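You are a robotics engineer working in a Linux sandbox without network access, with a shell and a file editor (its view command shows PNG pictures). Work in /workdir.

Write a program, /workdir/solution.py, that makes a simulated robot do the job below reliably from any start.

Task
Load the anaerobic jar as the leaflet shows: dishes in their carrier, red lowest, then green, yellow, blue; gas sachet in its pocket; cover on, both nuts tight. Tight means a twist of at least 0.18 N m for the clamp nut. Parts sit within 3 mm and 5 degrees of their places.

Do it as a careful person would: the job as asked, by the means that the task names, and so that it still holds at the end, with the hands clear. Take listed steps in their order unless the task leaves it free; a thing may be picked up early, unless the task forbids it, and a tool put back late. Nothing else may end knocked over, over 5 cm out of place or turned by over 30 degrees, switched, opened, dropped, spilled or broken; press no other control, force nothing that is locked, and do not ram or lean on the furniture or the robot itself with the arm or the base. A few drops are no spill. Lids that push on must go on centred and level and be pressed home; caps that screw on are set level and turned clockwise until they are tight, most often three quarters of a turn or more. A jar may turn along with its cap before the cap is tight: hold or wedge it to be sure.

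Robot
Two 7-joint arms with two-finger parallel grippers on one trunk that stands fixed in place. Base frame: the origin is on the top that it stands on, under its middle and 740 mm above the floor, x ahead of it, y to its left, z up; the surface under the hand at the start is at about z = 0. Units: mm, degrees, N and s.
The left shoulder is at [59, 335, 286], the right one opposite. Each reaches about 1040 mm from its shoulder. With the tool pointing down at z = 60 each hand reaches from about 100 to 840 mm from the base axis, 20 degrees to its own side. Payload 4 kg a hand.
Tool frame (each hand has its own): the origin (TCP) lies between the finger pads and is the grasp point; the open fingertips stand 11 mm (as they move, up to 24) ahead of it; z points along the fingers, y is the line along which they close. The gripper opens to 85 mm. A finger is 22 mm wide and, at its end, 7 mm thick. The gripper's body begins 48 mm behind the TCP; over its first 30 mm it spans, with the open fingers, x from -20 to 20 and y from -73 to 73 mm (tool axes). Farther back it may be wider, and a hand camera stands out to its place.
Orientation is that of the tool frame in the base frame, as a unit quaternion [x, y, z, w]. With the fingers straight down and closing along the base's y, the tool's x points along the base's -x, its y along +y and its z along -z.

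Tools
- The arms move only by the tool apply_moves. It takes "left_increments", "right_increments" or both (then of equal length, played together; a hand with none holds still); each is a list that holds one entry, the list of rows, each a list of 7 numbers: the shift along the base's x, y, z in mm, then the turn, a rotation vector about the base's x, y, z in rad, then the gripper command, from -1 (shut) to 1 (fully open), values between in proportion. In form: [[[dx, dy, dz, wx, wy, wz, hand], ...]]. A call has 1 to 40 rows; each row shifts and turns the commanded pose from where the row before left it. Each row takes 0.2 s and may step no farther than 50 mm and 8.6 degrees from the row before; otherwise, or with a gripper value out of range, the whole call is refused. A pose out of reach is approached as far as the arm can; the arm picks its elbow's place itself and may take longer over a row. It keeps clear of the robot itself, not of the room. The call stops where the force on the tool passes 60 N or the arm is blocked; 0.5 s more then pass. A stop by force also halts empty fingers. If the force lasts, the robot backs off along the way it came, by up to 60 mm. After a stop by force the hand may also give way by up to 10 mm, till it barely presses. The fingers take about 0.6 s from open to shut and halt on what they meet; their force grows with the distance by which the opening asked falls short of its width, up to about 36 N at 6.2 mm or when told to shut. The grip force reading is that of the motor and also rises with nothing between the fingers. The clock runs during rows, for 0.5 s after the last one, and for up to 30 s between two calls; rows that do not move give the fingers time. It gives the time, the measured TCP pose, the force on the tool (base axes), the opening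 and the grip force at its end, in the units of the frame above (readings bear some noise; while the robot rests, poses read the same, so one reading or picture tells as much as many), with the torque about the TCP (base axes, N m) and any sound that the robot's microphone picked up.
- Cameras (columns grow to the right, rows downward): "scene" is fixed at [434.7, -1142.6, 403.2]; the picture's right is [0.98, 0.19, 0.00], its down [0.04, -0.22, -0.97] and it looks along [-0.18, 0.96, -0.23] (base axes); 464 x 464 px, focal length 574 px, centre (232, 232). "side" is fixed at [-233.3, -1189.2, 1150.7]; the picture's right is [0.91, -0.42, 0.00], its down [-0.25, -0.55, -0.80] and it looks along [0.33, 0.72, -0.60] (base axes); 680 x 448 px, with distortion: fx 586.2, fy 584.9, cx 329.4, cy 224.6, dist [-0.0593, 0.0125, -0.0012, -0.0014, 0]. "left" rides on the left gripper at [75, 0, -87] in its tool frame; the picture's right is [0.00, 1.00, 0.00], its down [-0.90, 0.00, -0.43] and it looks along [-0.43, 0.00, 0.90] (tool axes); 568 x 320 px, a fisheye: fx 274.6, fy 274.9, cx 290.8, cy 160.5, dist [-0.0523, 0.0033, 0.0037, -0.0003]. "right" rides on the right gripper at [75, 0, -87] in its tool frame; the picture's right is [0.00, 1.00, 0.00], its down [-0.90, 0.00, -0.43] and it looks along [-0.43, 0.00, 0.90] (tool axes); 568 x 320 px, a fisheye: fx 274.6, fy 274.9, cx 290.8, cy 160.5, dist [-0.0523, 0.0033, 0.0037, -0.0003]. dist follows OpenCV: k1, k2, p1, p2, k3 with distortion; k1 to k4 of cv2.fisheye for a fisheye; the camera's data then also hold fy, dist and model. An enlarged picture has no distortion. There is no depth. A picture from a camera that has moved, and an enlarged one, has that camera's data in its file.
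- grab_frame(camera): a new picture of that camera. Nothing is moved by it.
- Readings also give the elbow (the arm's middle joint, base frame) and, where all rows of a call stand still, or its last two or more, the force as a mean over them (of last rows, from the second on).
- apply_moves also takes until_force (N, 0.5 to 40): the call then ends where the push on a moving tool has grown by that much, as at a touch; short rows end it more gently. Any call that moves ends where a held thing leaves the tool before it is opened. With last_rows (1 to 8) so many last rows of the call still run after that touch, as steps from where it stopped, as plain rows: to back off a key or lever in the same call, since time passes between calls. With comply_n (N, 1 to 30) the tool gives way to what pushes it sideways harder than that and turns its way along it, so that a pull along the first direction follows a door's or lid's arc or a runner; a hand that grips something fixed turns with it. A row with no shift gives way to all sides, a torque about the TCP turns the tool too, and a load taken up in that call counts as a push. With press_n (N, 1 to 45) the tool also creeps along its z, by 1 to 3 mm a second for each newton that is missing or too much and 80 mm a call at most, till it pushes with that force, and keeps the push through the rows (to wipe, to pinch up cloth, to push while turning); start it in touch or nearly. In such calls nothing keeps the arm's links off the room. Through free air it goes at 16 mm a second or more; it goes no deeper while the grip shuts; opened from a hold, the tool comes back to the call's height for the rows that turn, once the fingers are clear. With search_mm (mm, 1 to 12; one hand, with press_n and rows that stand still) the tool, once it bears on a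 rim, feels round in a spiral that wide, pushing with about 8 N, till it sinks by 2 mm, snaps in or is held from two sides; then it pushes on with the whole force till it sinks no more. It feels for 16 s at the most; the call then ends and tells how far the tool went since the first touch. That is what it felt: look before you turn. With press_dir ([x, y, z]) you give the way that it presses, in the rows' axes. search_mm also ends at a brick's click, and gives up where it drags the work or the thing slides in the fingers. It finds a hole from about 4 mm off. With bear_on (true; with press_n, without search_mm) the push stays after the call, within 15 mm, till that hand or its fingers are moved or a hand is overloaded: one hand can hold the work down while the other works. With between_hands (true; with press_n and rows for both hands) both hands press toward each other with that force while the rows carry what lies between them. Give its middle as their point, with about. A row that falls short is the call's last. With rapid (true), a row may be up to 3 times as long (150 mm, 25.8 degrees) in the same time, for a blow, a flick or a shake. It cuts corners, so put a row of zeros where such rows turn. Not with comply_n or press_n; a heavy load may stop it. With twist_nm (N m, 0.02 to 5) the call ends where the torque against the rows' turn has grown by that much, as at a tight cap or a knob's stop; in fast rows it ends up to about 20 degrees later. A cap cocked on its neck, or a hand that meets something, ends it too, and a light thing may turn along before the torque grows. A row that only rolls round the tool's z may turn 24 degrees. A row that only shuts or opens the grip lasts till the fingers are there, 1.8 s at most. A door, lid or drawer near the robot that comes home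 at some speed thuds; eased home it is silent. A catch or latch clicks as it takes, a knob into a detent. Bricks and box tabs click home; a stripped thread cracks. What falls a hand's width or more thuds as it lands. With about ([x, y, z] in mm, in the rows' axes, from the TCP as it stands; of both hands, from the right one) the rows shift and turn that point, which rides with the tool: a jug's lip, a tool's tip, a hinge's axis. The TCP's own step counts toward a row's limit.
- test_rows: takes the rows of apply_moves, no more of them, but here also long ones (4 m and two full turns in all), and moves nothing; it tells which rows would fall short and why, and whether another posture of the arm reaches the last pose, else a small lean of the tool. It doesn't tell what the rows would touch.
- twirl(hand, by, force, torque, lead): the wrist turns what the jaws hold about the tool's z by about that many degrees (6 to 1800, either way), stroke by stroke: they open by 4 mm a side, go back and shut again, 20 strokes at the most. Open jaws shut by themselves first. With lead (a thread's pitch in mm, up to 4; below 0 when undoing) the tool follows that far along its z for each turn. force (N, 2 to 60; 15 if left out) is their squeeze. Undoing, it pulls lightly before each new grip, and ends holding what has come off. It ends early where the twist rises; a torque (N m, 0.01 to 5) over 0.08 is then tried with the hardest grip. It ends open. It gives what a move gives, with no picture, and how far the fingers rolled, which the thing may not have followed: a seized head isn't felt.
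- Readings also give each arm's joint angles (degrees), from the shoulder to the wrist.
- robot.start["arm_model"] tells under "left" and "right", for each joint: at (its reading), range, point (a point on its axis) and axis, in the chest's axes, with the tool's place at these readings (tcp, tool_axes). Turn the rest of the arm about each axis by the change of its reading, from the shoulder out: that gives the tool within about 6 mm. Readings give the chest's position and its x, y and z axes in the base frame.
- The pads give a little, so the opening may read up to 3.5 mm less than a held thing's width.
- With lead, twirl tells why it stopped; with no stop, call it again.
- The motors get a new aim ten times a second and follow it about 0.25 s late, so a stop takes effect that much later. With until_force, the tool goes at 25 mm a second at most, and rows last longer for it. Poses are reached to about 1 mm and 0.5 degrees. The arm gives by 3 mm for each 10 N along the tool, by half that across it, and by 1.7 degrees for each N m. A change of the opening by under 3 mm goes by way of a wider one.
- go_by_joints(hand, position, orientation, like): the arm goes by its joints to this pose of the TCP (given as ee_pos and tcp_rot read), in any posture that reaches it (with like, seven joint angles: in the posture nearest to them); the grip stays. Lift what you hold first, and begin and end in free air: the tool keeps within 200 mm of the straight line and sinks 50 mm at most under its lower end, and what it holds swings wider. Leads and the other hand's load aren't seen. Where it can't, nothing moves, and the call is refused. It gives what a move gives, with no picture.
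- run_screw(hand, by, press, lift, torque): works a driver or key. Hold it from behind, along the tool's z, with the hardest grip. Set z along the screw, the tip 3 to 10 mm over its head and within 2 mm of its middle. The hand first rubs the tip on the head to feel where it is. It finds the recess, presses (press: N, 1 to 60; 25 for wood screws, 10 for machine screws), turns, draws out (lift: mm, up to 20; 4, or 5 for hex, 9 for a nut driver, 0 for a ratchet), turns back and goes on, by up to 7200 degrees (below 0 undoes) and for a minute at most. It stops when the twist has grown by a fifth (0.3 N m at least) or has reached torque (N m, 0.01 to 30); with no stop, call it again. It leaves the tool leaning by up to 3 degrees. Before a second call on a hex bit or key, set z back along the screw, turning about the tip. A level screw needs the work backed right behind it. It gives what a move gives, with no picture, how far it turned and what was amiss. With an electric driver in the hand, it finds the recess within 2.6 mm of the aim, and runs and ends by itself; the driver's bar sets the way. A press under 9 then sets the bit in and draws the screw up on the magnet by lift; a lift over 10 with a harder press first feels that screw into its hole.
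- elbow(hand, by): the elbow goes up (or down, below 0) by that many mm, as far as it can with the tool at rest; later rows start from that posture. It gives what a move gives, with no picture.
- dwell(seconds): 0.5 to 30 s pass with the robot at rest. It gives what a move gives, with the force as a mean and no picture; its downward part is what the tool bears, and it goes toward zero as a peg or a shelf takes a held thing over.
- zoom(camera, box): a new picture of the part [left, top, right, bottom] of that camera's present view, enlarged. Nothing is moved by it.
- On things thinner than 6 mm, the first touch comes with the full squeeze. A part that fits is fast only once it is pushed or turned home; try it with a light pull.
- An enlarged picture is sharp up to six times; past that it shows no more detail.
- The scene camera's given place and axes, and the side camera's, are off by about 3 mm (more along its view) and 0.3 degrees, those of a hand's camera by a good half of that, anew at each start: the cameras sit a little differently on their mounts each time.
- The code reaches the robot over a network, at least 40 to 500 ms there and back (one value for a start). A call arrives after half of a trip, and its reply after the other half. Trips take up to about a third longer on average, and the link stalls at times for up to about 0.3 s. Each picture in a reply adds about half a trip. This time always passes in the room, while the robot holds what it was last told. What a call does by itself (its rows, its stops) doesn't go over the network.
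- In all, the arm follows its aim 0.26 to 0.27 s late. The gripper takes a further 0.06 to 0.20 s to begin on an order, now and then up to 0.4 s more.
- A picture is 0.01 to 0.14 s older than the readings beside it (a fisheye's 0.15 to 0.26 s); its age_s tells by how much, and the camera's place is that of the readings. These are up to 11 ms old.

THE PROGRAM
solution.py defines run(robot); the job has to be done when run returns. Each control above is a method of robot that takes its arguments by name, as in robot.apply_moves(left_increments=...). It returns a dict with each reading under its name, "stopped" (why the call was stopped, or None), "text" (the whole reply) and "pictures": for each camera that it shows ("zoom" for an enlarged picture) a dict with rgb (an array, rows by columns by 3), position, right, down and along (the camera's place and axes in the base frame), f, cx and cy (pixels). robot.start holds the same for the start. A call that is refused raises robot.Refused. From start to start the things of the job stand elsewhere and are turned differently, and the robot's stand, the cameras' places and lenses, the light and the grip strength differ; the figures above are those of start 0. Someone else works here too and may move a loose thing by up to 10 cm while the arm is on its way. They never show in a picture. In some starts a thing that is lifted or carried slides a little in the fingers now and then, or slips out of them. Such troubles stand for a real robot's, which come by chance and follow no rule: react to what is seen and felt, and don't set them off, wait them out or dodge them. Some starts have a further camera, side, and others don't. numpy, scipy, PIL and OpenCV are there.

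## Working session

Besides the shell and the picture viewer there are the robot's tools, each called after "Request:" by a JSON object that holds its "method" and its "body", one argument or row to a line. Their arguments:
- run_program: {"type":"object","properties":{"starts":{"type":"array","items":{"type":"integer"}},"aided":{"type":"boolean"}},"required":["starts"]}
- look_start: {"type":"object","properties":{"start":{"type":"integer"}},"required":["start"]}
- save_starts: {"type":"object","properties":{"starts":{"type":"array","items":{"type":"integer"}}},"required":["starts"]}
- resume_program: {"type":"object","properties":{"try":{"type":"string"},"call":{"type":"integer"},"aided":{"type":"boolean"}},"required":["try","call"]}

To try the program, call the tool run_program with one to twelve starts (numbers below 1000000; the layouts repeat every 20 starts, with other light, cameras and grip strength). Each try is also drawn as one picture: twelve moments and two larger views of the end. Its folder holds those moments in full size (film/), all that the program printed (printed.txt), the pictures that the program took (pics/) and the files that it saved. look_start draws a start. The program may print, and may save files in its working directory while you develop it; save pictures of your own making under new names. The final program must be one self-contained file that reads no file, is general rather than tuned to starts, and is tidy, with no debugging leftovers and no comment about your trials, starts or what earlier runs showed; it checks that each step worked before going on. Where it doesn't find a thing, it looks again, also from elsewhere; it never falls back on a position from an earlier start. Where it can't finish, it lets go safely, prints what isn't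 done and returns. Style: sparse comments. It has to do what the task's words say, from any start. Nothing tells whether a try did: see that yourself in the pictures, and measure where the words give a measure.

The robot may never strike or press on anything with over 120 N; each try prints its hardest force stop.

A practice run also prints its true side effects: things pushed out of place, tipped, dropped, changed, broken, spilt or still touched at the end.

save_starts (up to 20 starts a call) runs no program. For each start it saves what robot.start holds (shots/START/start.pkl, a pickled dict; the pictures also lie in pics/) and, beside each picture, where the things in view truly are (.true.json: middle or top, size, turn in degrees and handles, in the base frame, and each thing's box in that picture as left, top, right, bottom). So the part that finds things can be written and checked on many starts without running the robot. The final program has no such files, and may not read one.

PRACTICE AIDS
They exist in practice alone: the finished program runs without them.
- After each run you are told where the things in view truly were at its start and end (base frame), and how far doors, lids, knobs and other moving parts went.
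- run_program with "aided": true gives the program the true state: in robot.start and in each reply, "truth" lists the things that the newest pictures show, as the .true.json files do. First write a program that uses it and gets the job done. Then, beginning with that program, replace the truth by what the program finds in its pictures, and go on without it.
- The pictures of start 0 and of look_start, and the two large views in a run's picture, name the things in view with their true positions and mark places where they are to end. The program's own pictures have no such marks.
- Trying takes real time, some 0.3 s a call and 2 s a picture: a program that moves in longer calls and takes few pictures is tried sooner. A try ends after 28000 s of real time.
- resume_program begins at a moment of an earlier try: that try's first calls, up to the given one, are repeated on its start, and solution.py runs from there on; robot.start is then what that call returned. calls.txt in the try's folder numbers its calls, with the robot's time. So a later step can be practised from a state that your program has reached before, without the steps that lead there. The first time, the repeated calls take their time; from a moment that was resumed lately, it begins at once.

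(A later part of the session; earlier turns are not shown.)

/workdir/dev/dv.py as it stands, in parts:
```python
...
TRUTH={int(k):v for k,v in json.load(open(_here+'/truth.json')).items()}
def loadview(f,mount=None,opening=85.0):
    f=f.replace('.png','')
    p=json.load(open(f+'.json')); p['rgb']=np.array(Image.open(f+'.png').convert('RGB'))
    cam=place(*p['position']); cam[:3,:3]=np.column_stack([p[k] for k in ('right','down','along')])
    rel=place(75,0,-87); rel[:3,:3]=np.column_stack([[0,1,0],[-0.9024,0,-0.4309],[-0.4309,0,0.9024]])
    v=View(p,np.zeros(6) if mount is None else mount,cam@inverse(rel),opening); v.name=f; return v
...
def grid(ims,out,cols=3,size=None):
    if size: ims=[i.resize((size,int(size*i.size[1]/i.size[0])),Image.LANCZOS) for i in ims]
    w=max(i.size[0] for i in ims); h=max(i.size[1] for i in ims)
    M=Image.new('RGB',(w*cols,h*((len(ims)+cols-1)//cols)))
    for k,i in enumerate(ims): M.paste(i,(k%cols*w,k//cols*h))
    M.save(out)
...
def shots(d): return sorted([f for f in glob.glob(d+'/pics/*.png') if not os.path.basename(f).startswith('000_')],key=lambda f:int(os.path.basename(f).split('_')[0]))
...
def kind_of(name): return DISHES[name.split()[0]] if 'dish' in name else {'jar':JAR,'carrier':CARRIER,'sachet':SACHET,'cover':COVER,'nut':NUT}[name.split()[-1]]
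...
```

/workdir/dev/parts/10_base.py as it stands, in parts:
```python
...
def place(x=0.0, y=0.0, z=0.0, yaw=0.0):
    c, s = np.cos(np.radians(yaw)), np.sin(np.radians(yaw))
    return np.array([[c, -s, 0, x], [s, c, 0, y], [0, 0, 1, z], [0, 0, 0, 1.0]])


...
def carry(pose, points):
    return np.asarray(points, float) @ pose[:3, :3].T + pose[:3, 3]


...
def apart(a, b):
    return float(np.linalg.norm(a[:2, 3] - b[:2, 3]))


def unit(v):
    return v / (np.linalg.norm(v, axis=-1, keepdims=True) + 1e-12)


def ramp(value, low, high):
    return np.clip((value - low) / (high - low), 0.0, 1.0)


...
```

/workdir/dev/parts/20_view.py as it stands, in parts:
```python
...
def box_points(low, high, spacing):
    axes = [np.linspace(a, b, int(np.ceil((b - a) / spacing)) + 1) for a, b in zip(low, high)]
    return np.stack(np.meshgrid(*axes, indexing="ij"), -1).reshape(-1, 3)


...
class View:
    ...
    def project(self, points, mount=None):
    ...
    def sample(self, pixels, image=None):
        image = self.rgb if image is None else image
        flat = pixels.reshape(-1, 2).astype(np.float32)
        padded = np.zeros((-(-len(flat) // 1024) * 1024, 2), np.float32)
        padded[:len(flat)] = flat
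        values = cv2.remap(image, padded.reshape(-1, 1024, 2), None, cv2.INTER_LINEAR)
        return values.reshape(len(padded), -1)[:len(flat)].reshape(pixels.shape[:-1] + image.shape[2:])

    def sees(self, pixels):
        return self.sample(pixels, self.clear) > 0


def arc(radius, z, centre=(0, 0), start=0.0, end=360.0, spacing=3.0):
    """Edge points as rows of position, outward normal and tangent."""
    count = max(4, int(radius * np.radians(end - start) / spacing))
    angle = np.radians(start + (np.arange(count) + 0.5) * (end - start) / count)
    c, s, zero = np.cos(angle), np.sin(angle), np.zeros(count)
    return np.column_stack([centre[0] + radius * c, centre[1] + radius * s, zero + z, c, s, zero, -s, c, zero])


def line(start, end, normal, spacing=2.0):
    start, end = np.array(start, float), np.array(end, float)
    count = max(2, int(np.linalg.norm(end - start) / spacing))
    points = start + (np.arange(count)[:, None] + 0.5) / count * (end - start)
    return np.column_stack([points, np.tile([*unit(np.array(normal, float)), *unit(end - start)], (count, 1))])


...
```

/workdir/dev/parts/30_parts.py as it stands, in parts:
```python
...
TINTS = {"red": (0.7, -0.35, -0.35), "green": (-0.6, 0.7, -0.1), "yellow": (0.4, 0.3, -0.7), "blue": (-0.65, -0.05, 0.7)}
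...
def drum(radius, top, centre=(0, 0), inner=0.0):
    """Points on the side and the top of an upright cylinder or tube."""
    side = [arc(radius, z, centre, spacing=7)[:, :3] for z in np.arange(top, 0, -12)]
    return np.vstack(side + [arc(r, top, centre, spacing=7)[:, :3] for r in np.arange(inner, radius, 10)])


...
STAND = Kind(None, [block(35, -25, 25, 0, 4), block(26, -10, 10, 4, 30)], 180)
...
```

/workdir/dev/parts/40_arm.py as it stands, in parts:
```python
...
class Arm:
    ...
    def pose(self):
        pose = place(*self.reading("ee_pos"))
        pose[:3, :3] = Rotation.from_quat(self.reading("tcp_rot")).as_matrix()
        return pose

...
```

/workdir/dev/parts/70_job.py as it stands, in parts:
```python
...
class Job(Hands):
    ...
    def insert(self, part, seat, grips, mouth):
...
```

View /workdir/pics/m.png

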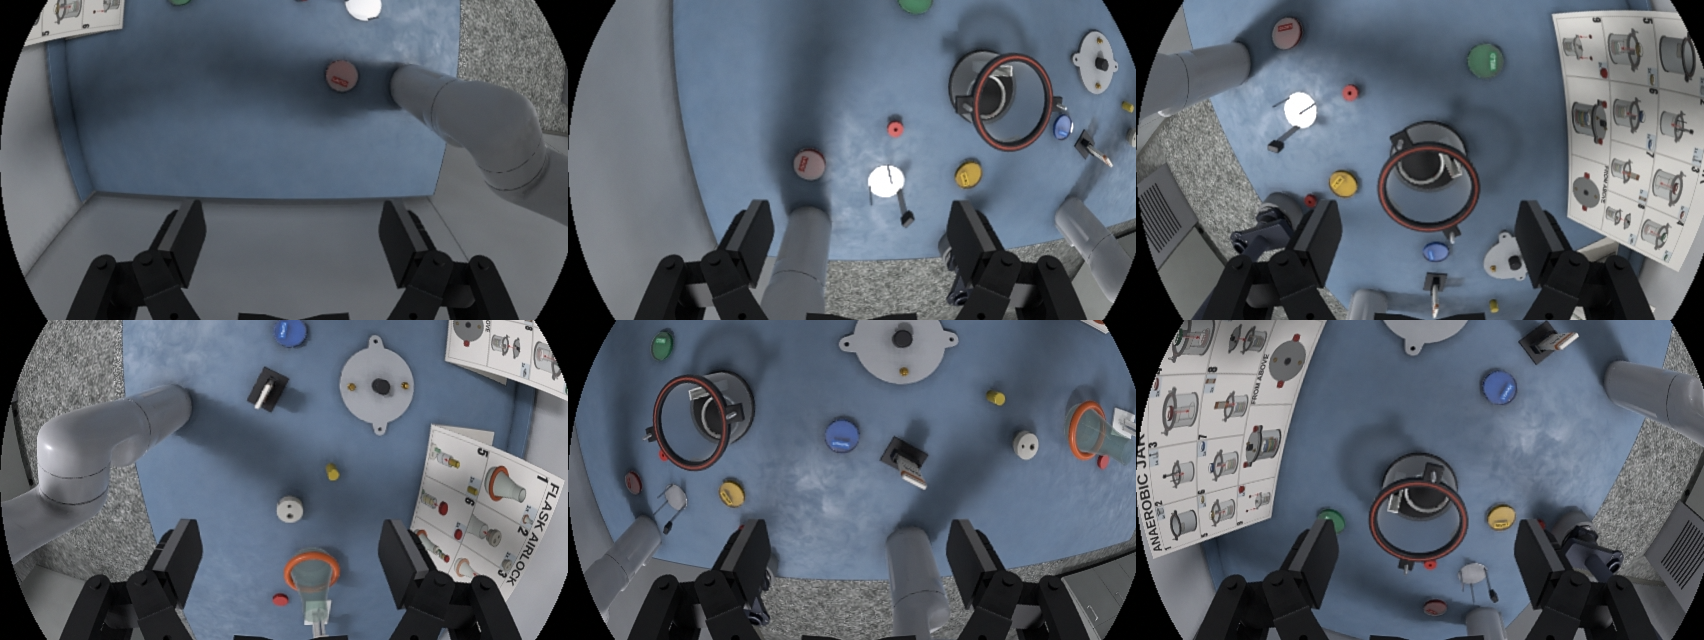

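```bash
cd /workdir/dev; cat > /tmp/a.py <<'E'
import sys; sys.path.insert(0,'/workdir/dev')
from dv import *
ims=[]
for s in (20,22,23,25,26,27,32,33):
    d='../runs/013_start%d'%s
    vs=[loadview(f) for f in shots(d)]+[loadview(d+'/pics/000_'+c) for c in('left','right')]
    X,Y=np.meshgrid(np.arange(760,-40,-2.5),np.arange(640,-560,-2.5),indexing='ij')
    P=np.stack([X,Y,np.full_like(X,10)],-1)
    st=[]
    for v in vs:
        px=v.project(P); c=v.sample(px); ok=v.sees(px)
        c[~ok]=np.nan; st.append(c)
    st=np.array(st)
    m=np.nan_to_num(np.nanmedian(st,0))
    im=Image.fromarray(m.astype(np.uint8)); ImageDraw.Draw(im).text((2,2),str(s),fill=(255,255,0)); ims.append(im)
grid(ims,'../pics/m.png',3)
E
python3 /tmp/a.py 2>/dev/null
```

```text
(no output)
```

View /workdir/pics/m.png

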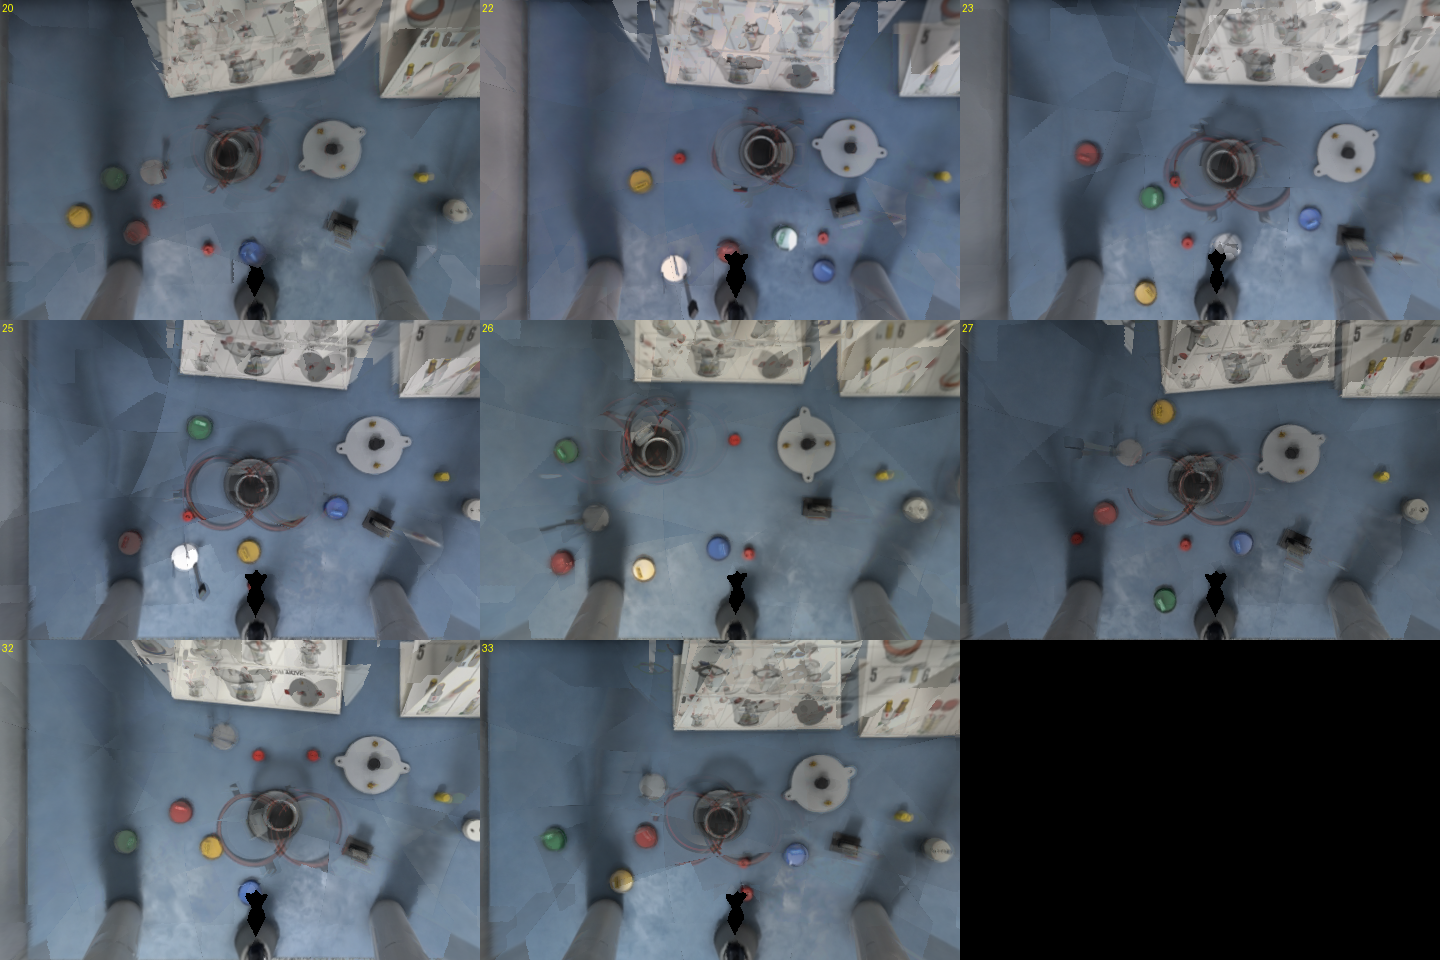

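```bash
cd /workdir/dev; cat > /tmp/a.py <<'E'
import sys; sys.path.insert(0,'/workdir/dev')
from dv import *
import matplotlib; matplotlib.use('Agg'); import matplotlib.pyplot as plt
fig,ax=plt.subplots(1,2,figsize=(15,7))
cols=dict(red='r',green='g',yellow='y',blue='b',nut1='m',nut2='m',cover='k',carrier='c',jar='orange',sachet='brown',bench='0.7')
for s in (20,22,23,25,26,27,32,33):
    d='../runs/013_start%d'%s; T=TRUTH[s%20]
    for v in [loadview(f) for f in shots(d)]:
        G=box_points((120,-400,0),(540,450,0),10); px=v.project(G); ok=v.sees(px)
        L=np.log(v.sample(px)[ok]+8); b=np.median(L,0)
        def put(n,P,many=False):
            px=v.project(P); ok=v.sees(px)
            if ok.mean()<0.8 and not many: return
            c=np.log(v.sample(px)[ok]+8)-b
            c=c[::40] if many else np.median(c,0)[None]
            ax[0].scatter(c[:,0]-c[:,1],c[:,2]-c[:,1],c=cols[n],s=2 if many else 10); ax[1].scatter(c[:,0]-c[:,2],c.mean(1),c=cols[n],s=2 if many else 10)
        put('bench',G,True)
        for n,(r,z) in dict(red=(20,13),green=(20,13),yellow=(20,13),blue=(20,13),nut1=(8,16),nut2=(8,16),cover=(40,9),carrier=(20,3),jar=(66.4,118),sachet=(22,4)).items():
            put(n,arc(r,z,T[n][:2])[:,:3])
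ax[0].grid(); ax[1].grid(); ax[0].set_xlabel('r-g'); ax[0].set_ylabel('b-g'); ax[1].set_xlabel('r-b'); ax[1].set_ylabel('bright')
plt.tight_layout(); plt.savefig('../pics/m.png',dpi=80)
E
python3 /tmp/a.py
```

```text
Traceback (most recent call last):
  File "/tmp/a.py", line 3, in <module>
    import matplotlib; matplotlib.use('Agg'); import matplotlib.pyplot as plt
    ^^^^^^^^^^^^^^^^^
ModuleNotFoundError: No module named 'matplotlib'
```

View /workdir/pics/m.png

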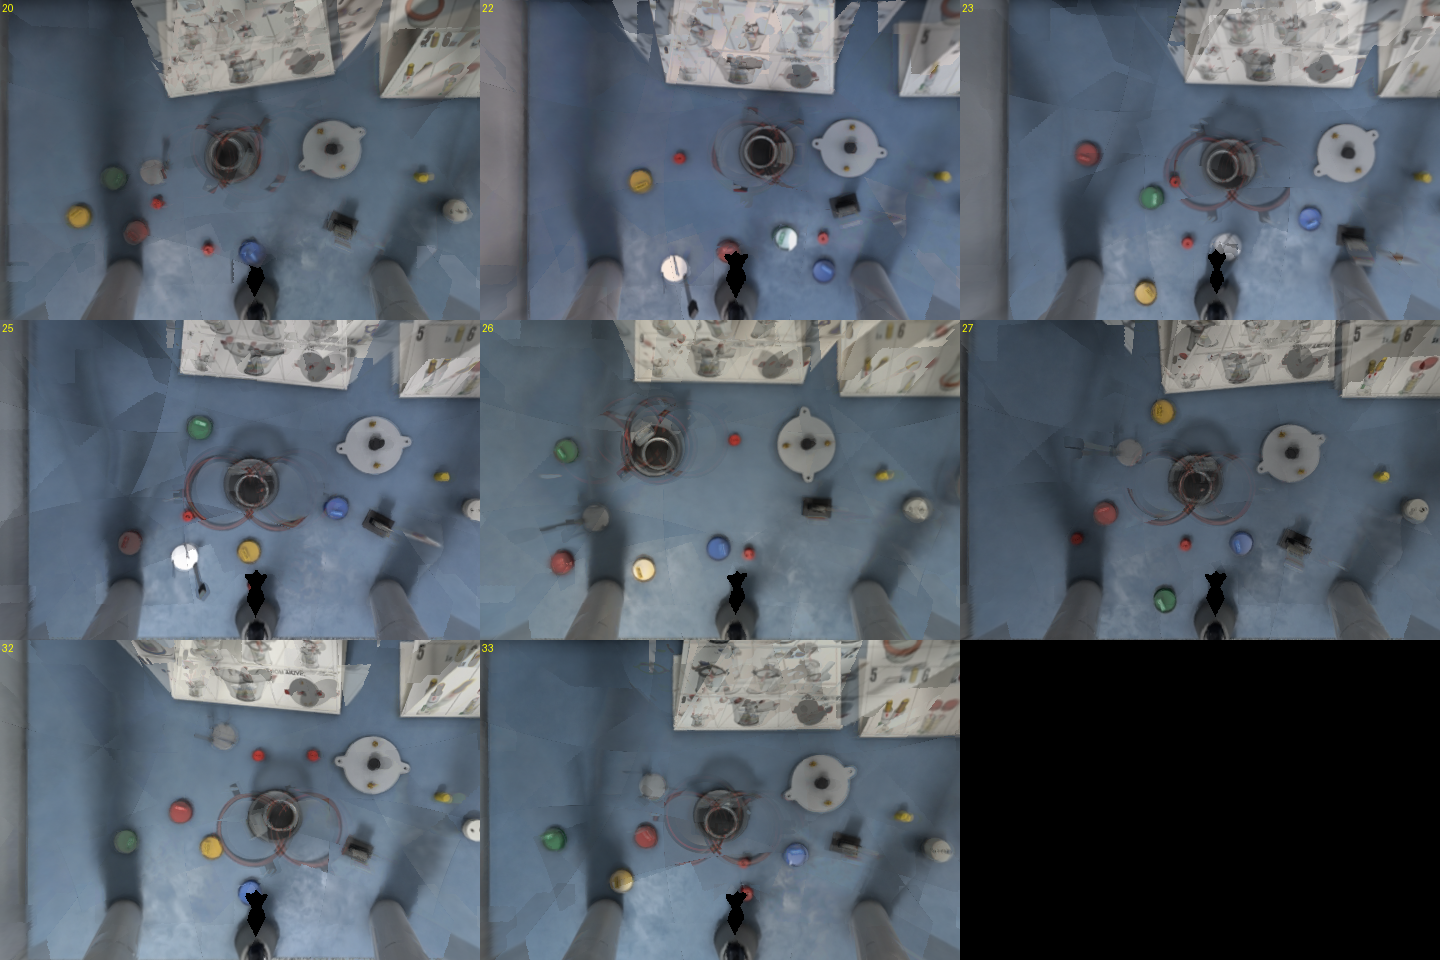

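```bash
cd /workdir/dev; cat > /tmp/a.py <<'E'
import sys; sys.path.insert(0,'/workdir/dev')
from dv import *
from collections import defaultdict
D=defaultdict(list)
for s in (20,22,23,25,26,27,32,33):
    d='../runs/013_start%d'%s; T=TRUTH[s%20]
    for v in [loadview(f) for f in shots(d)]:
        G=box_points((120,-400,0),(540,450,0),10); px=v.project(G); ok=v.sees(px)
        L=np.log(v.sample(px)[ok]+8); b=np.median(L,0); D['abs'].append(np.exp(b)[None]-8)
        def put(n,P,many=False):
            px=v.project(P); ok=v.sees(px)
            if ok.mean()<0.8 and not many: return
            c=np.log(v.sample(px)[ok]+8)-b
            c=c[::10] if many else np.median(c,0)[None]
            D[n[:3] if 'nut' in n else n].append(np.column_stack([c[:,0]-c[:,1],c[:,2]-c[:,1],c.mean(1)]))
        put('bench',G,True)
        for n,(r,z) in dict(red=(20,13),green=(20,13),yellow=(20,13),blue=(20,13),nut1=(8,16),nut2=(8,16),cover=(40,9),carrier=(20,3),jar=(66.4,118),sachet=(22,4)).items():
            put(n,arc(r,z,T[n][:2])[:,:3])
        put('wall',box_points((200,630,30),(500,630,60),30))
for n,v in D.items():
    v=np.vstack(v); print(n.ljust(8),len(v),*[np.percentile(v[:,k],[5,20,50,80,95]) for k in range(3)])
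E
python3 /tmp/a.py
```

```text
abs      48 [ 71.8   77.74  86.03  95.89 103.32] [ 82.85  89.22 100.77 111.78 117.51] [ 95.42 104.11 116.88 127.16 137.08]
bench    11185 [-0.04 -0.02 -0.01  0.04  0.15] [-0.14 -0.03  0.    0.02  0.03] [-0.58 -0.25 -0.    0.14  0.29]
red      30 [0.23 0.3  0.52 0.62 0.7 ] [-0.15 -0.14 -0.13 -0.12 -0.11] [-0.35 -0.28 -0.13 -0.04  0.19]
green    25 [-0.25 -0.23 -0.18 -0.03  0.15] [-0.34 -0.33 -0.29 -0.22 -0.17] [-0.4  -0.25 -0.19 -0.1   0.49]
yellow   29 [0.14 0.26 0.28 0.3  0.32] [-0.76 -0.7  -0.64 -0.4  -0.19] [0.   0.06 0.12 0.3  0.63]
nut      56 [0.5  0.68 0.88 1.04 1.1 ] [-0.21 -0.19 -0.16 -0.14 -0.11] [-0.71 -0.38 -0.18  0.07  0.17]
carrier  25 [0.1  0.12 0.12 0.14 0.16] [-0.17 -0.13 -0.12 -0.11 -0.08] [-0.26 -0.01  0.22  0.56  0.81]
cover    24 [0.1  0.11 0.12 0.13 0.14] [-0.14 -0.13 -0.12 -0.11 -0.1 ] [0.14 0.2  0.24 0.32 0.37]
jar      27 [0.4  0.48 0.54 0.59 0.66] [-0.22 -0.19 -0.17 -0.15 -0.13] [-0.5  -0.43 -0.37 -0.31 -0.24]
sachet   40 [0.1  0.11 0.12 0.14 0.16] [-0.14 -0.13 -0.11 -0.09 -0.08] [-1.16 -0.98 -0.77 -0.47 -0.36]
wall     8 [0.05 0.08 0.09 0.1  0.11] [-0.11 -0.09 -0.09 -0.08 -0.05] [-0.05 -0.03  0.06  0.15  0.19]
blue     26 [-0.14 -0.12 -0.06 -0.01  0.08] [0.01 0.13 0.2  0.25 0.29] [-0.16 -0.08  0.02  0.22  0.52]
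```

```bash
cd /workdir/dev; cat > parts/45_survey.py <<'E'
# ---------------------------------------------------------------- the bench from above

SHADES = ("bench", "red", "green", "yellow", "blue", "plain", "dark", "printed")
ROBOT_COLUMNS = [((0, 0), 45), ((60, 330), 55), ((60, -330), 55)]


def shades(view):
    """For each pixel, from 0 to 1, how much it has of each shade; colours are taken against the bench's."""
    logs = np.log(cv2.GaussianBlur(view.rgb, (0, 0), 0.7) + 8)
    pixels = view.project(box_points((120, -400, 0), (520, 450, 0), 15))
    logs -= np.median(view.sample(pixels, logs)[view.sees(pixels)], axis=0)
    warm, cool, light = logs[..., 0] - logs[..., 1], logs[..., 2] - logs[..., 1], logs.mean(-1)
    colours = [ramp(np.hypot(warm, cool), 0.13, 0.08) * ramp(light, -1.1, -0.9),
               ramp(warm, 0.2, 0.4) * ramp(cool, -0.45, -0.3), ramp(warm, 0.05, -0.08) * ramp(cool, -0.12, -0.22),
               ramp(warm, 0.05, 0.15) * ramp(cool, -0.22, -0.4), ramp(cool, 0.05, 0.14)]
    plain = 1 - np.max(colours, axis=0)
    grain = cv2.GaussianBlur(np.abs(light - cv2.GaussianBlur(light, (0, 0), 3)), (0, 0), 6)
    return np.dstack([*colours, plain, plain * ramp(light, -0.3, -0.6), plain * ramp(grain, 0.02, 0.04)]).astype(np.float32)


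class Chart:
    """Wide pictures of the bench, laid over each other at any height."""

    CELL = 3.0

    def __init__(self, views):
        self.layers = [(view, shades(view)) for view in views]
        self.cells = np.stack(np.mgrid[0:720:self.CELL, -540:630:self.CELL, 0:1], -1)[:, :, 0]
        self.levels = {}

    def votes(self, points):
        """How many pictures show each point, and how many of them in each shade."""
        seen, total = 0, 0
        for view, image in self.layers:
            pixels = view.project(points)
            sees = view.sees(pixels)[..., None]
            seen, total = seen + sees, total + sees * view.sample(pixels, image)
        return seen, total

    def ring(self, shade, z, inner, outer):
        """Round every cell, the share of a ring at that height that has the shade."""
        if z not in self.levels:
            seen, total = self.votes(self.cells + [0, 0, z])
            self.levels[z] = total / np.maximum(seen, 1)
        reach = int(outer / self.CELL) + 1
        radius = np.hypot(*np.mgrid[-reach:reach + 1, -reach:reach + 1]) * self.CELL
        kernel = (radius >= inner) & (radius <= outer)
        return cv2.filter2D(self.levels[z][..., SHADES.index(shade)], -1, kernel / kernel.sum())

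    def candidates(self, signs, lift=0.0):
        """Scores and places where the rings have the shares that the signs ask for, the best first."""
        score = np.prod([0.02 + ramp(self.ring(shade, z + lift, inner, outer), none, full)
                         for shade, z, inner, outer, none, full in signs], axis=0)
        peaks = (score == ndimage.maximum_filter(score, 11)) & (score > 0.04)
        found = [(float(value), place(*cell)) for value, cell in zip(score[peaks], self.cells[peaks])]
        return sorted(found, key=lambda entry: -entry[0])

    def surroundings(self, parts):
        """Points on whatever else stands on the bench, as high as the pictures leave room for."""
        cells = self.cells[::3, ::3]
        heights = np.arange(0.0, 331, 15)
        seen, total = self.votes(cells[:, :, None] + heights[:, None] * [0, 0, 1])
        solid = np.cumprod(total[..., SHADES.index("bench")] < 0.8, axis=2)
        for part in parts:
            solid[np.linalg.norm(cells[..., :2] - part.pose[:2, 3], axis=-1) < part.kind.radius + 12] = 0
        solid[~ndimage.binary_opening(solid[..., 0], np.ones((2, 2)))] = 0
        top = 15.0 * solid.sum(2)

        # A leaflet leans back from its lower edge.
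        printed = total[:, :, 1, SHADES.index("printed")] / np.maximum(seen[:, :, 1, 0], 1) > 0.3
        wide = ndimage.binary_opening(printed & (top > 0), np.ones((9, 9)))
        paper = ndimage.binary_dilation(wide, iterations=6, mask=top > 0)
        inward = cells[:, :, None, :2] - unit(cells[:, :, None, :2]) * np.arange(0, 200, 9)[:, None]
        index = np.rint((inward - cells[0, 0, :2]) / (3 * self.CELL)).astype(int)
        depth = 9.0 * np.cumprod(top[index[..., 0], index[..., 1]] > 0, axis=2).sum(2)
        top = np.where(paper, np.minimum(top, 1.75 * depth), top)
        self.top, self.paper = top, paper  #dev

        lowest = ndimage.minimum_filter(top, 3)
        i, j, k = np.nonzero((heights <= top[..., None]) & (heights > lowest[..., None] - 15) & (top[..., None] > 0))
        return np.vstack([cells[i, j] + heights[k, None] * [0, 0, 1], *[drum(radius, 330, at) for at, radius in ROBOT_COLUMNS]])
E
cat > s1.py <<'E'
from dv import *
import time
SIGNS=dict(
 jar=[("red",118,64,69,0.05,0.5),("red",118,50,58,0.25,0.0),("dark",8,0,40,0,0.4)],
 cover=[("plain",9,20,68,0.4,1),("bench",0,80,90,0.2,0.9),("dark",30,0,12,0,0.7)],
 carrier=[("plain",3,0,32,0.3,1),("bench",0,39,47,0.2,0.9),("dark",3,0,30,0.9,0.2),("dark",92,29,41,-0.02,0.06)],
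 sachet=[("dark",4,0,28,0.1,0.7),("bench",0,48,58,0.2,0.9),("bench",70,0,6,0.7,0.1)],
 nut1=[("red",15,0,12,0.1,0.9),("red",15,17,26,0.5,0.0)],
 **{c:[(c,13,0,27,0.03,0.9),("bench",0,34,42,0.1,0.9)] for c in TINTS})
class P:
    def __init__(s,n,T): s.pose=place(*T[n][:2]); s.kind=STAND if n=='sachet' else kind_of(n+' dish' if n in TINTS else n.strip('12'))
ims=[]
for d in sys.argv[1:]:
    s=int(d.split('start')[1]); T=TRUTH[s%20]
    fs=[f for f in shots(d) if 'zoom' not in f][:8]
    if len(fs)<6: continue
    t=time.time(); ch=Chart([loadview(f) for f in fs]); out=[]
    for n,sg in SIGNS.items():
        c=ch.candidates(sg); tr=[place(*T[k][:2]) for k in ([n,'nut2'] if n=='nut1' else [n])]
        good=[next(((v,apart(p,q)) for v,p in c if apart(p,q)<15),(0,99)) for q in tr]
        bad=next(((v,p[:2,3]) for v,p in c if min(apart(p,q) for q in tr)>15),(0,''))
        out.append(f"{n[:4]} "+",".join(f"{v:.2f}/{e:.0f}" for v,e in good)+(f" !{bad[0]:.2f}{bad[1] if bad[0]>.3 else ''}" if bad[0]>0.1 else ''))
    pts=ch.surroundings([P(n,T) for n in T if n not in('leaflet','L')])
    print(s,' | '.join(out),len(pts),round(time.time()-t,1))
    g=np.clip(ch.top/330*200+55*(ch.top>0),0,255); im=np.dstack([g,g*~ch.paper,g*~ch.paper])[::-1,::-1]
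    im=Image.fromarray(im.astype(np.uint8)).resize((390,240),Image.NEAREST); D=ImageDraw.Draw(im); D.text((2,225),str(s),fill=(255,255,0))
    for n in T:
        if n not in('leaflet','L'):
            u,v=(630-T[n][1])/3,(720-T[n][0])/3; r=P(n,T).kind.radius/3; D.ellipse([u-r,v-r,u+r,v+r],outline=(0,255,0))
    if 'leaflet' in T:
        e=carry(place(*T['leaflet'][:2],0,T['leaflet'][2]),[(-210,-96.5,0),(210,-96.5,0)]); D.line([((630-y)/3,(720-x)/3) for x,y,_ in e],fill=(0,200,255))
    ims.append(im)
grid(ims,'../pics/m.png',4)
E
python3 s1.py ../runs/013_*
```

```text
20 jar 0.93/4 !0.11 | cove 1.01/4 !0.62[372.  60.] | carr 0.76/2 !0.51[  0. -24.] | sach 0.93/3 !0.44[ 0. -3.] | nut1 0.86/2,0.92/3 !0.81[ 585. -495.] | red 0.64/4 !0.41[252. 249.] | gree 0.76/4 | yell 0.88/3 !0.40[ 318. -414.] | blue 0.61/10 12129 1.6
22 jar 1.02/1 | cove 0.89/3 !0.66[381. -72.] | carr 1.05/2 !0.48[  0. -24.] | sach 0.98/3 !0.43[0. 3.] | nut1 0.91/1,0.95/1 !0.51[144.   6.] | red 0.61/5 !0.40[ 171. -213.] | gree 0.38/1 | yell 1.02/2 !0.39[ 321. -531.] | blue 0.82/3 12836 1.4
23 jar 0.94/3 | cove 0.99/2 !0.65[351. -33.] | carr 0.79/1 !0.80[  0. -24.] | sach 1.01/6 !0.32[15. -9.] | nut1 0.66/4,0.89/2 !0.50[ 717. -531.] | red 1.02/1 !0.40[156.  72.] | gree 1.04/3 | yell 0.81/5 !0.38[ 318. -510.] | blue 0.94/4 11233 1.2
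25 jar 1.05/2 !0.10 | cove 1.01/2 !0.72[351.  12.] | carr 1.04/3 !0.51[  3. -18.] | sach 0.88/6 !0.35[ 21. -18.] | nut1 0.78/2,0.19/14 !0.66[ 639. -540.] | red 0.65/3 !0.46[276. 168.] | gree 1.04/4 | yell 1.00/2 !0.39[ 369. -456.] | blue 1.04/3 10555 1.1
26 jar 1.05/2 | cove 0.99/5 !0.52[432. 210.] | carr 1.01/2 !0.40[ 279. -204.] | sach 1.06/6 !0.89[  6. -18.] | nut1 0.95/4,0.99/1 !0.83[ 651. -441.] | red 0.93/1 !0.41[174. -36.] | gree 0.73/3 | yell 0.52/2 !0.38[ 372. -372.] | blue 1.04/3 9252 1.2
27 jar 1.04/1 !0.12 | cove 1.01/4 !0.77[363.  54.] | carr 0.96/3 !0.51[  0. -21.] | sach 1.03/5 !0.49[0. 3.] | nut1 0.94/4,0.85/1 !0.77[ 642. -501.] | red 0.99/2 !0.45[216. 345.] | gree 1.03/4 | yell 1.04/3 !0.38[ 369. -408.] | blue 0.70/7 10027 1.1
32 jar 1.06/1 | cove 0.99/2 !0.53[321. -45.] | carr 0.76/3 !0.41[ 228. -255.] | sach 0.80/2 !0.32[351. -24.] | nut1 0.95/3,0.98/1 !0.48[ 639. -540.] | red 1.04/2 !0.41[465.  -6.] | gree 0.75/4 | yell 0.86/3 !0.35[ 369. -459.] | blue 0.61/6 8855 1.1
33 jar 1.04/4 !0.11 | cove 1.01/1 !0.77[324.  39.] | carr 1.02/2 !0.68[  0. -21.] | sach 0.82/3 !0.40[ 243. -483.] | nut1 0.80/1,0.58/5 !0.80[ 597. -495.] | red 0.83/1 !0.42[129. -30.] | gree 0.99/1 | yell 0.62/2 !0.42[ 318. -417.] | blue 0.68/4 11652 1.1
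```

View /workdir/pics/m.png

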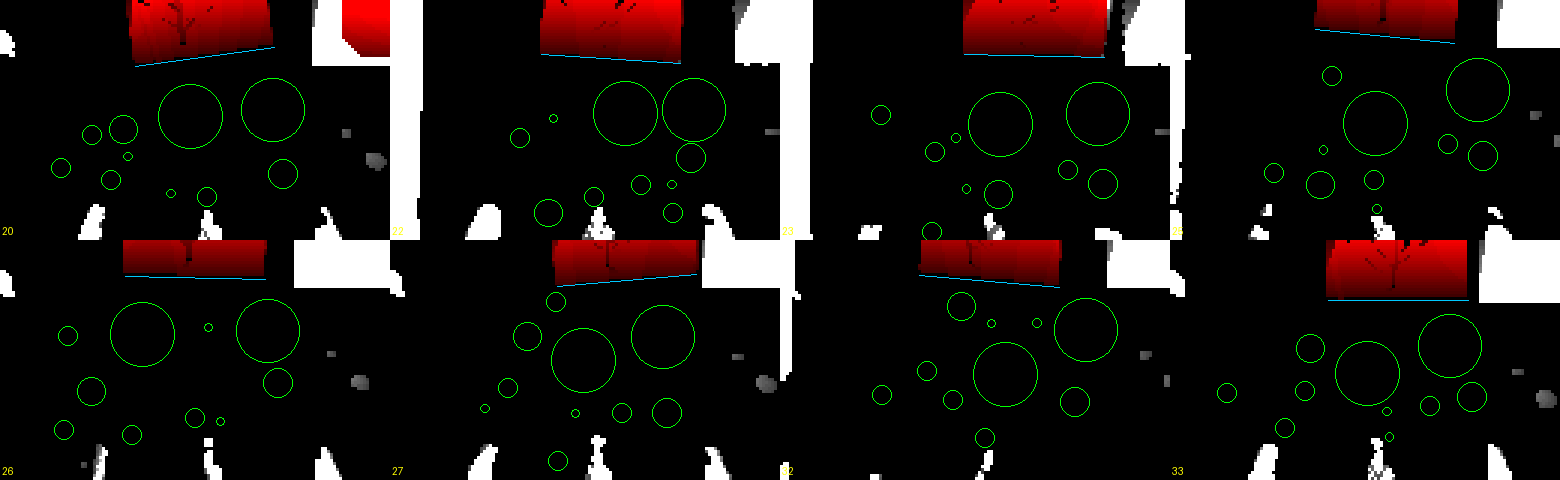

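```bash
cd /workdir; grep -E "in hand|left [0-9-]|seated|closed" runs/010_start3/log.txt | cut -c1-170; echo; grep -vE " at \[|plan" runs/011_start3/log.txt | cut -c1-230 | head -40; cat dev/nut_test.py
```

```text
[39 78s] closed 56.2 [-0.3, 0.2, -0.7] 33.9 [379.1, 324.9, 24.5, 160.55, 0.0]
[44 86s] in hand red dish pic 11 moved [-0.06, 1.31, 0.36] [0.21, -0.63, -0.86] share 0.64
[52 104s] left 0.8
[57 110s] seated red dish [-0.95, -0.5, 2.7, 0.82, 0.0]
[67 130s] closed 56.4 [0.4, 0.3, -0.2] 33.7 [264.2, 170.5, 23.9, -92.75, 0.11]
[72 140s] in hand green dish pic 16 moved [-0.01, 1.8, 0.67] [2.88, -1.29, -0.83] share 0.53
[80 157s] left 0.9
[85 164s] seated green dish [-1.64, 1.95, 17.89, 4.58, 0.07]
[97 192s] closed 56.2 [-1.0, -0.5, -0.4] 33.7 [21.5, 179.0, 24.5, 128.41, 0.0]
[103 204s] in hand yellow dish pic 21 moved [-0.6, -1.03, -0.2] [-3.88, 0.49, 0.4] share 1.0
[111 220s] left 1.1
[116 226s] seated yellow dish [-0.44, -0.04, 33.1, -0.58, 0.11]
[128 248s] closed 56.3 [-0.1, -0.5, -0.9] 33.8 [217.4, -231.8, 23.9, -154.59, 0.23]
[133 257s] in hand blue dish pic 26 moved [-0.14, 0.6, -0.45] [2.63, -0.57, 0.09] share 0.63
[141 272s] left 0.6
[149 282s] seated blue dish [-0.33, -1.13, 47.57, -1.35, 0.4]
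[159 296s] closed 10.9 [-0.6, 0.4, -0.2] 33.8 [111.0, -47.2, 106.1, 129.18, 0.36]
[164 302s] in hand carrier pic 32 moved [-0.61, 0.29, 3.1] [-1.14, -1.34, -1.73] share 0.62
[170 317s] left 0.9
[175 323s] seated carrier [-0.11, -13.62, 7.8, 0.03, 0.16]
[187 344s] closed 39.9 [1.0, 0.2, 0.3] 33.3 [184.2, -339.1, 107.6, 174.89, 27.91]
[192 350s] in hand sachet pic 37 moved [1.14, 0.7, 0.77] [-0.06, 0.07, -0.14] share 0.93
[198 363s] left 30.8
[203 370s] seated sachet [-0.57, 37.31, 38.2, -0.13, 0.16]
[213 386s] closed 27.9 [1.4, 0.4, -0.1] 34.4 [378.7, -325.7, 37.4, -146.17, 0.49]
[218 393s] in hand cover pic 42 moved [0.06, -0.01, 1.03] [0.3, 0.12, 0.09] share 0.82
[223 402s] left 17.3

['stopped', 'text', 'time', 'left_ee_pos', 'left_tcp_rot', 'left_ft_force', 'left_mean force', 'left_wrist_torque', 'left_width', 'left_grasp_force', 'left_joint angles', 'left_elbow', 'right_ee_pos', 'right_tcp_rot', 'right_ft_fo
[3 410s] match first nut pic 1 [307.44, 101.12, 0.0, -164.72, 0.0] share 0.99 [0.99, 0.99, 0.97, 0.97] was [307.0, 102.0, 0.0, -165.0, 0.0]
[6 419s] match first nut pic 2 [307.44, 101.94, 0.0, -164.54, 0.0] share 0.87 [0.85, 0.85, 0.87] was [307.44, 101.12, 0.0, -164.72, 0.0]
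[10 426s] closed 26.1 [-0.5, 0.1, 0.0] 33.6 [306.8, 102.0, 31.4, -29.66, 0.62]
[14 433s] match jar pic 3 [349.65, -29.88, 0.0, -171.89, 0.0] share 0.67 [0.66, 0.64, 0.67, 0.24] was [348.7, -30.5, 0.0, -171.7, 0.0]
[15 433s] in hand first nut pic 4 moved [-2.24, 1.98, -2.81] [1.78, 1.62, -0.36] share 1.0
[18 445s]   lower 19 off [-1.05, 0.26, 19.1] [0.33, 0.21, 0.08] [0.8, 0.6, -0.3] 26.1
[19 446s]   lower 13.5 off [0.25, 0.06, 12.9] [-0.04, -0.15, 0.08] [0.3, -0.3, 0.8] 26.1
[20 448s]    STOP apply_moves stopped in row 6 (right hand): the force on the tool changed by as much as was asked; the commanded 
[20 448s]   lower 5 off [-0.45, -0.64, 9.6] [-0.4, 0.22, -0.39] [0.2, 0.7, -0.1] 26.1
[21 472s] twirl [-0.45, -0.34, 8.3] [266.4, -41.8, 166.7, 143.16, 0.8] 38.7 {'stopped': None, 'time': 472.3, 'fingers rolled': 360.0, 'strokes': 3} [0.2, -0.6, 0.4] [0.0, 0.0, 0.03]
time: 472.3
left_ee_pos: [290.7, 329.7, 400.2]
left_tcp_rot: [0.708, -0.707, 0.0, 0.0]
left_ft_force: [-0.8, -0.6, 0.0]
left_mean force: [-0.02, -0.15, -0.26]
left_wrist_torque: [0.02, -0.01, 0.01]
left_width: 19.9
left_grasp_force: 0.0
left_joint angles: [38.0, -14.4, 27.2, 100.2, 6.5, 92.6, 78.7]
left_elbow: [-14.7, 397.6, 692.8]
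right_ee_pos: [266.4, -41.8, 166.7]
right_tcp_rot: [0.949, -0.316, 0.0, -0.007]
right_ft_force: [0.2, -0.6, 0.4]
right_mean force: [0.03, -0.06, 0.18]
right_wrist_torque: [0.0, 0.0, 0.03]
right_width: 38.7
right_grasp_force: 0.0
right_joint angles: [72.4, 16.9, 23.2, 116.9, -9.4, 47.2, -80.7]
right_elbow: [102.1, -214.9, 689.4]
chest position: [-0.1, -0.0, 285.8]
chest axes: [[1.0, 0.0, 0.0], [0.0, 1.0, 0.0], [0.0, 0.0, 1.0]]
fingers rolled: 360.0
strokes: 3
[23 508s] twirl [-1.65, -1.14, 7.0] [265.2, -42.6, 165.4, 143.27, 1.27] 38.7 {'stopped': None, 'time': 508.1, 'fingers rolled': 360.0, 'strokes': 4} [-0.7, 0.4, 0.3] [-0.01, 0.0, 0.0]
[25 543s] twirl [-2.35, -0.84, 5.6] [264.5, -42.3, 164.0, 142.91, 1.15] 39.5 {'stopped': None, 'time': 543.3, 'fingers rolled': 360.0, 'strokes': 4} [0.5, -0.1, 0.3] [-0.02, 0.02, -0.02]
[27 579s] twirl [-2.05, -1.94, 5.1] [264.8, -43.4, 163.5, 143.17, 1.56] 39.4 {'stopped': None, 'time': 578.7, 'fingers rolled': 360.0, 'strokes': 4} [0.3, -0.1, 0.5] [-0.01, 0.03, 0.04]
[33 585s] match jar pic 9 [347.83, -30.7, 0.0, -171.73, 0.0] share 0.8 [0.8, 0.79, 0.79, 0.75] was [349.65, -29.88, 0.0, -171.89, 0.0]
[36 589s] match second nut pic 10 [154.02, 70.66, 0.0, 120.79, 0.0] share 0.99 [0.99, 0.99, 0.87, 0.68] was [154.0, 71.0, 0.0, 120.0, 0.0]
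[39 593s] match second nut pic 11 [153.91, 70.84, 0.0, 120.55, 0.0] share 0.9 [0.9, 0.9, 0.28, 0.19] was [154.02, 70.66, 0.0, 120.79, 0.0]
def run(robot):
    import sys,traceback,pickle
    sys.stdout=open('log.txt','w',buffering=1); np.set_printoptions(suppress=True,linewidth=200)
    now=dict(robot.start); print(list(now))
    class R:
        start=pickle.load(open('/workdir/shots/3/start.pkl','rb'))
        def __getattr__(s,n): return getattr(robot,n)
    job=Job(R()); job.link.state.update(now); sc=job.scene; truth_scene(sc,TRUTH['3'])
    job.arms[0].mount[:]=[-0.67,-0.27,2.24,0.12,-0.01,0.01]; job.arms[1].mount[:]=[1.49,1.94,-3.12,0.18,0.15,0.04]
    sc.jar.offset=place(348.7,-30.5,0,-171.7)
    for p,o in ((sc.carrier,place(0,SEAT_Y,8)),(sc.sachet,place(0,39,8)),(sc.cover,place(z=RIM))): p.holder,p.offset=sc.jar,o
    for k,d in enumerate(sc.dishes): d.holder,d.offset=sc.carrier,place(z=3+15*k)
    job.arms[0].grip=-0.5; job.arms[1].grip=-0.1
    try:
        for nut,x in zip(sc.nuts,(83,-83)):
            nut.offset=nut.offset@place(yaw=0)
            seat=place(x,0,127); arm=job.bring(nut,sc.jar,seat,[g for g in NUT.grips if g.pitch==0])
            goal=job.aim(arm,nut,sc.jar,seat)
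            job.travel(arm,raised(goal@inverse(nut.offset),22))
            job.lower(arm,nut,goal,11)
            pose=goal@inverse(nut.offset)
            for k in range(4):
                r=job.link.call('twirl',hand=arm.side,by=360,force=25,torque=0.25,lead=1.0)
                note('twirl',arm.pose[:3,3]-pose[:3,3],arm.pose,arm.opening,{k:v for k,v in r.items() if not k.startswith(('left','right','chest','text','pictures'))},arm.reading('ft_force'),arm.reading('wrist_torque'))
                if k==0: print(r['text'])
                job.close_up(arm,nut,25)
            nut.width=25; job.let_go(arm,nut,sc.jar)
            job.find(sc.jar,[arm],None,6,5)
    except Exception: traceback.print_exc(file=sys.stdout)
```

```bash
cd /workdir; cut -c1-150 runs/012_start3/log.txt | grep -vE "shut|back" | tail -32; grep -A9 "plan sachet" runs/010_start3/log.txt | cut -c1-160 | head -3; grep lower runs/010_start3/log.txt | tail -12 | cut -c1-140
```

```text
[5 763s] turned [430.2, -19.0, 164.7, -15.17, 0.41] q7 -175.4 23.9 [2.3, 2.5, 0.5] [-0.03, -0.05, 0.03] {"right joints allow a turn about the tool's z
[10 774s] turned [430.7, -17.4, 165.1, -15.06, 0.47] q7 -175.5 25.7 [5.7, 1.8, 0.7] [-0.06, -0.13, 0.03] {"right joints allow a turn about the tool's 
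[15 786s] turned [431.1, -18.2, 164.5, -15.29, 0.58] q7 -175.7 25.7 [5.8, 1.4, 1.4] [0.02, -0.05, 0.01] {"right joints allow a turn about the tool's z
[20 798s] turned [430.1, -18.2, 164.2, -15.29, 0.57] q7 -175.6 24.3 [5.7, 0.8, 0.7] [0.03, -0.15, 0.01] {"right joints allow a turn about the tool's z
[25 810s] turned [429.7, -18.2, 162.2, -15.29, 0.34] q7 -175.5 25.7 [5.0, 1.0, 0.4] [0.0, -0.15, 0.01] {"right joints allow a turn about the tool's z 
[30 819s]   step [429.7, -18.1, 161.7, 179.54, 0.49] q7 -49.4 25.8 [2.1, -1.1, -0.1] [0.03, -0.04, 0.04] {'right_mean force': [2.35, -0.29, 0.11], "ri
[31 821s]   step [429.7, -18.3, 161.7, 164.6, 0.41] q7 -62.0 25.8 [3.0, 1.5, -1.0] [-0.09, -0.04, -0.04] {'right_mean force': [2.88, 1.29, 0.12], "rig
[32 823s]   step [429.2, -18.3, 162.0, 149.73, 0.26] q7 -75.0 25.8 [3.3, -0.4, -0.2] [-0.07, -0.02, 0.05] {'right_mean force': [4.14, 0.46, -0.24], "r
[33 825s]   step [429.8, -18.6, 161.6, 134.61, 0.16] q7 -87.7 25.8 [3.7, 0.0, -0.4] [-0.06, 0.0, 0.02] {'right_mean force': [2.88, -0.43, 0.18], "righ
[34 827s]   step [429.5, -18.4, 162.0, 119.74, 0.11] q7 -100.5 25.8 [3.5, 0.6, 0.8] [-0.05, -0.02, -0.07] {'right_mean force': [3.21, -0.15, -0.21], "
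[35 828s]   step [429.7, -18.3, 161.8, 104.54, 0.11] q7 -113.5 25.8 [3.8, 0.7, 0.7] [-0.06, 0.02, 0.03] {'right_mean force': [3.4, 0.48, 0.12], "right
[36 830s]   step [429.4, -18.3, 162.1, 89.68, 0.26] q7 -126.3 25.8 [4.0, 0.6, -0.4] [0.0, 0.02, 0.04] {'right_mean force': [3.66, -0.13, 0.17], "right
[37 832s]   step [429.6, -18.2, 162.0, 74.72, 0.23] q7 -139.1 25.8 [3.8, -0.2, 0.7] [0.0, 0.11, 0.05] {'right_mean force': [3.56, -0.31, 0.3], "right 
[38 834s]   step [430.2, -18.4, 161.6, 59.75, 0.34] q7 -151.8 25.8 [3.1, 0.0, -0.4] [-0.02, -0.01, 0.1] {'right_mean force': [3.84, -0.46, -0.12], "ri
[39 836s]   step [429.6, -19.1, 161.4, 44.56, 0.62] q7 -166.0 24.1 [3.1, -1.0, -0.3] [-0.07, -0.01, 0.11] {'right_mean force': [2.66, -0.99, 0.19], "r
[40 838s]   step [429.4, -19.2, 161.3, 29.66, 0.58] q7 -173.1 24.1 [3.2, -1.2, -0.6] [0.02, 0.01, 0.15] {'right_mean force': [2.73, -1.95, 0.12], "rig
[41 840s]   step [429.1, -20.1, 161.3, 14.82, 0.51] q7 -175.2 24.1 [1.5, -3.3, 1.6] [-0.06, 0.01, 0.24] {'right_mean force': [0.78, -3.77, 0.76], "rig
[42 842s]   step [427.3, -20.8, 161.9, -0.12, 0.83] q7 -175.3 24.1 [-2.2, -6.0, -0.1] [-0.26, 0.13, 0.4] {'right_mean force': [-2.2, -5.82, 2.07], "ri
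[43 844s] open [426.8, -20.9, 161.7, 0.23, 0.58] q7 -174.9 36.2 [-0.1, -0.2, 0.4] [0.0, 0.0, 0.0] {'right_mean force': [-0.38, -1.01, 0.32], "right jo
[44 865s]    STOP twirl the twist at the wrist rose to the torque asked for
[44 865s] twirl [427.5, -22.3, 161.2, 177.25, 0.49] q7 -25.0 36.8 [-0.4, -0.6, 0.4] [0.01, 0.01, -0.01] {'right_mean force': [-0.09, -0.3, 0.28]}
force: [-0.09, -0.3, 0.28]
right_wrist_torque: [0.01, 0.01, -0.01]
right_width: 36.8
right_grasp_force: 0.0
right_joint angles: [61.1, 33.6, 32.7, 93.5, -19.9, 58.9, -25.0]
right_elbow: [180.6, -122.9, 634.5]
chest position: [-0.1, -0.0, 285.8]
chest axes: [[1.0, 0.0, 0.0], [0.0, 1.0, 0.0], [0.0, 0.0, 1.0]]
fingers rolled: 1.0
strokes: 2
stopped: the twist at the wrist rose to the torque asked for
[180 333s] plan sachet 0.68 ('right', -28, array([[   0.87947727,   -0.08857379,   -0.46762636,  185.66884352],
       [  -0.07820602,   -0.99606962,    0.04158288, -337.9324907 ],
       [  -0.46947156,    0.        ,   -0.88294759,  108.0371241 ],
[141 272s]   lower -2.5 off [-0.57, 0.14, 0.6] [0.06, 0.17, -0.06] [0.8, 0.4, 1.3] 56.3
[167 312s]   lower 15 off [-0.23, -0.17, 13.7] [0.05, -0.1, 0.08] [0.2, -0.5, -2.0] 10.9
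[168 313s]   lower 9.5 off [0.67, 0.23, 9.6] [0.05, -0.1, 0.08] [0.5, -0.3, -1.7] 10.9
[169 316s]   lower 1 off [-0.03, -0.17, 1.8] [-0.21, 0.34, 0.09] [-0.1, -0.8, -0.5] 10.9
[170 317s]   lower -2.5 off [0.07, -0.37, 0.9] [-0.2, 0.23, 0.09] [-0.1, -0.3, 0.2] 10.9
[195 358s]   lower 61 off [0.59, -0.05, 60.5] [0.27, -0.12, 0.31] [0.0, -0.1, 0.2] 39.9
[196 359s]   lower 55.5 off [-0.61, 0.05, 56.3] [-0.17, 0.22, -0.18] [-0.1, 0.1, -0.4] 39.9
[197 361s]   lower 47 off [0.49, 0.05, 46.7] [0.1, 0.11, 0.04] [-0.9, 0.9, 0.3] 39.9
[198 363s]   lower 3 off [0.89, 0.55, 30.8] [0.1, 0.11, 0.04] [-0.1, 0.4, 0.1] 39.9
[221 398s]   lower 28 off [-0.73, 0.57, 28.0] [-0.23, -0.27, -0.13] [0.1, 0.4, -2.3] 27.9
[222 400s]   lower 22.5 off [0.27, -0.73, 22.9] [0.07, 0.07, 0.35] [0.3, -0.1, -2.0] 27.9
[223 402s]   lower 14 off [-0.03, -0.13, 17.3] [0.06, 0.23, -0.13] [-0.4, 0.2, -2.1] 27.9
```

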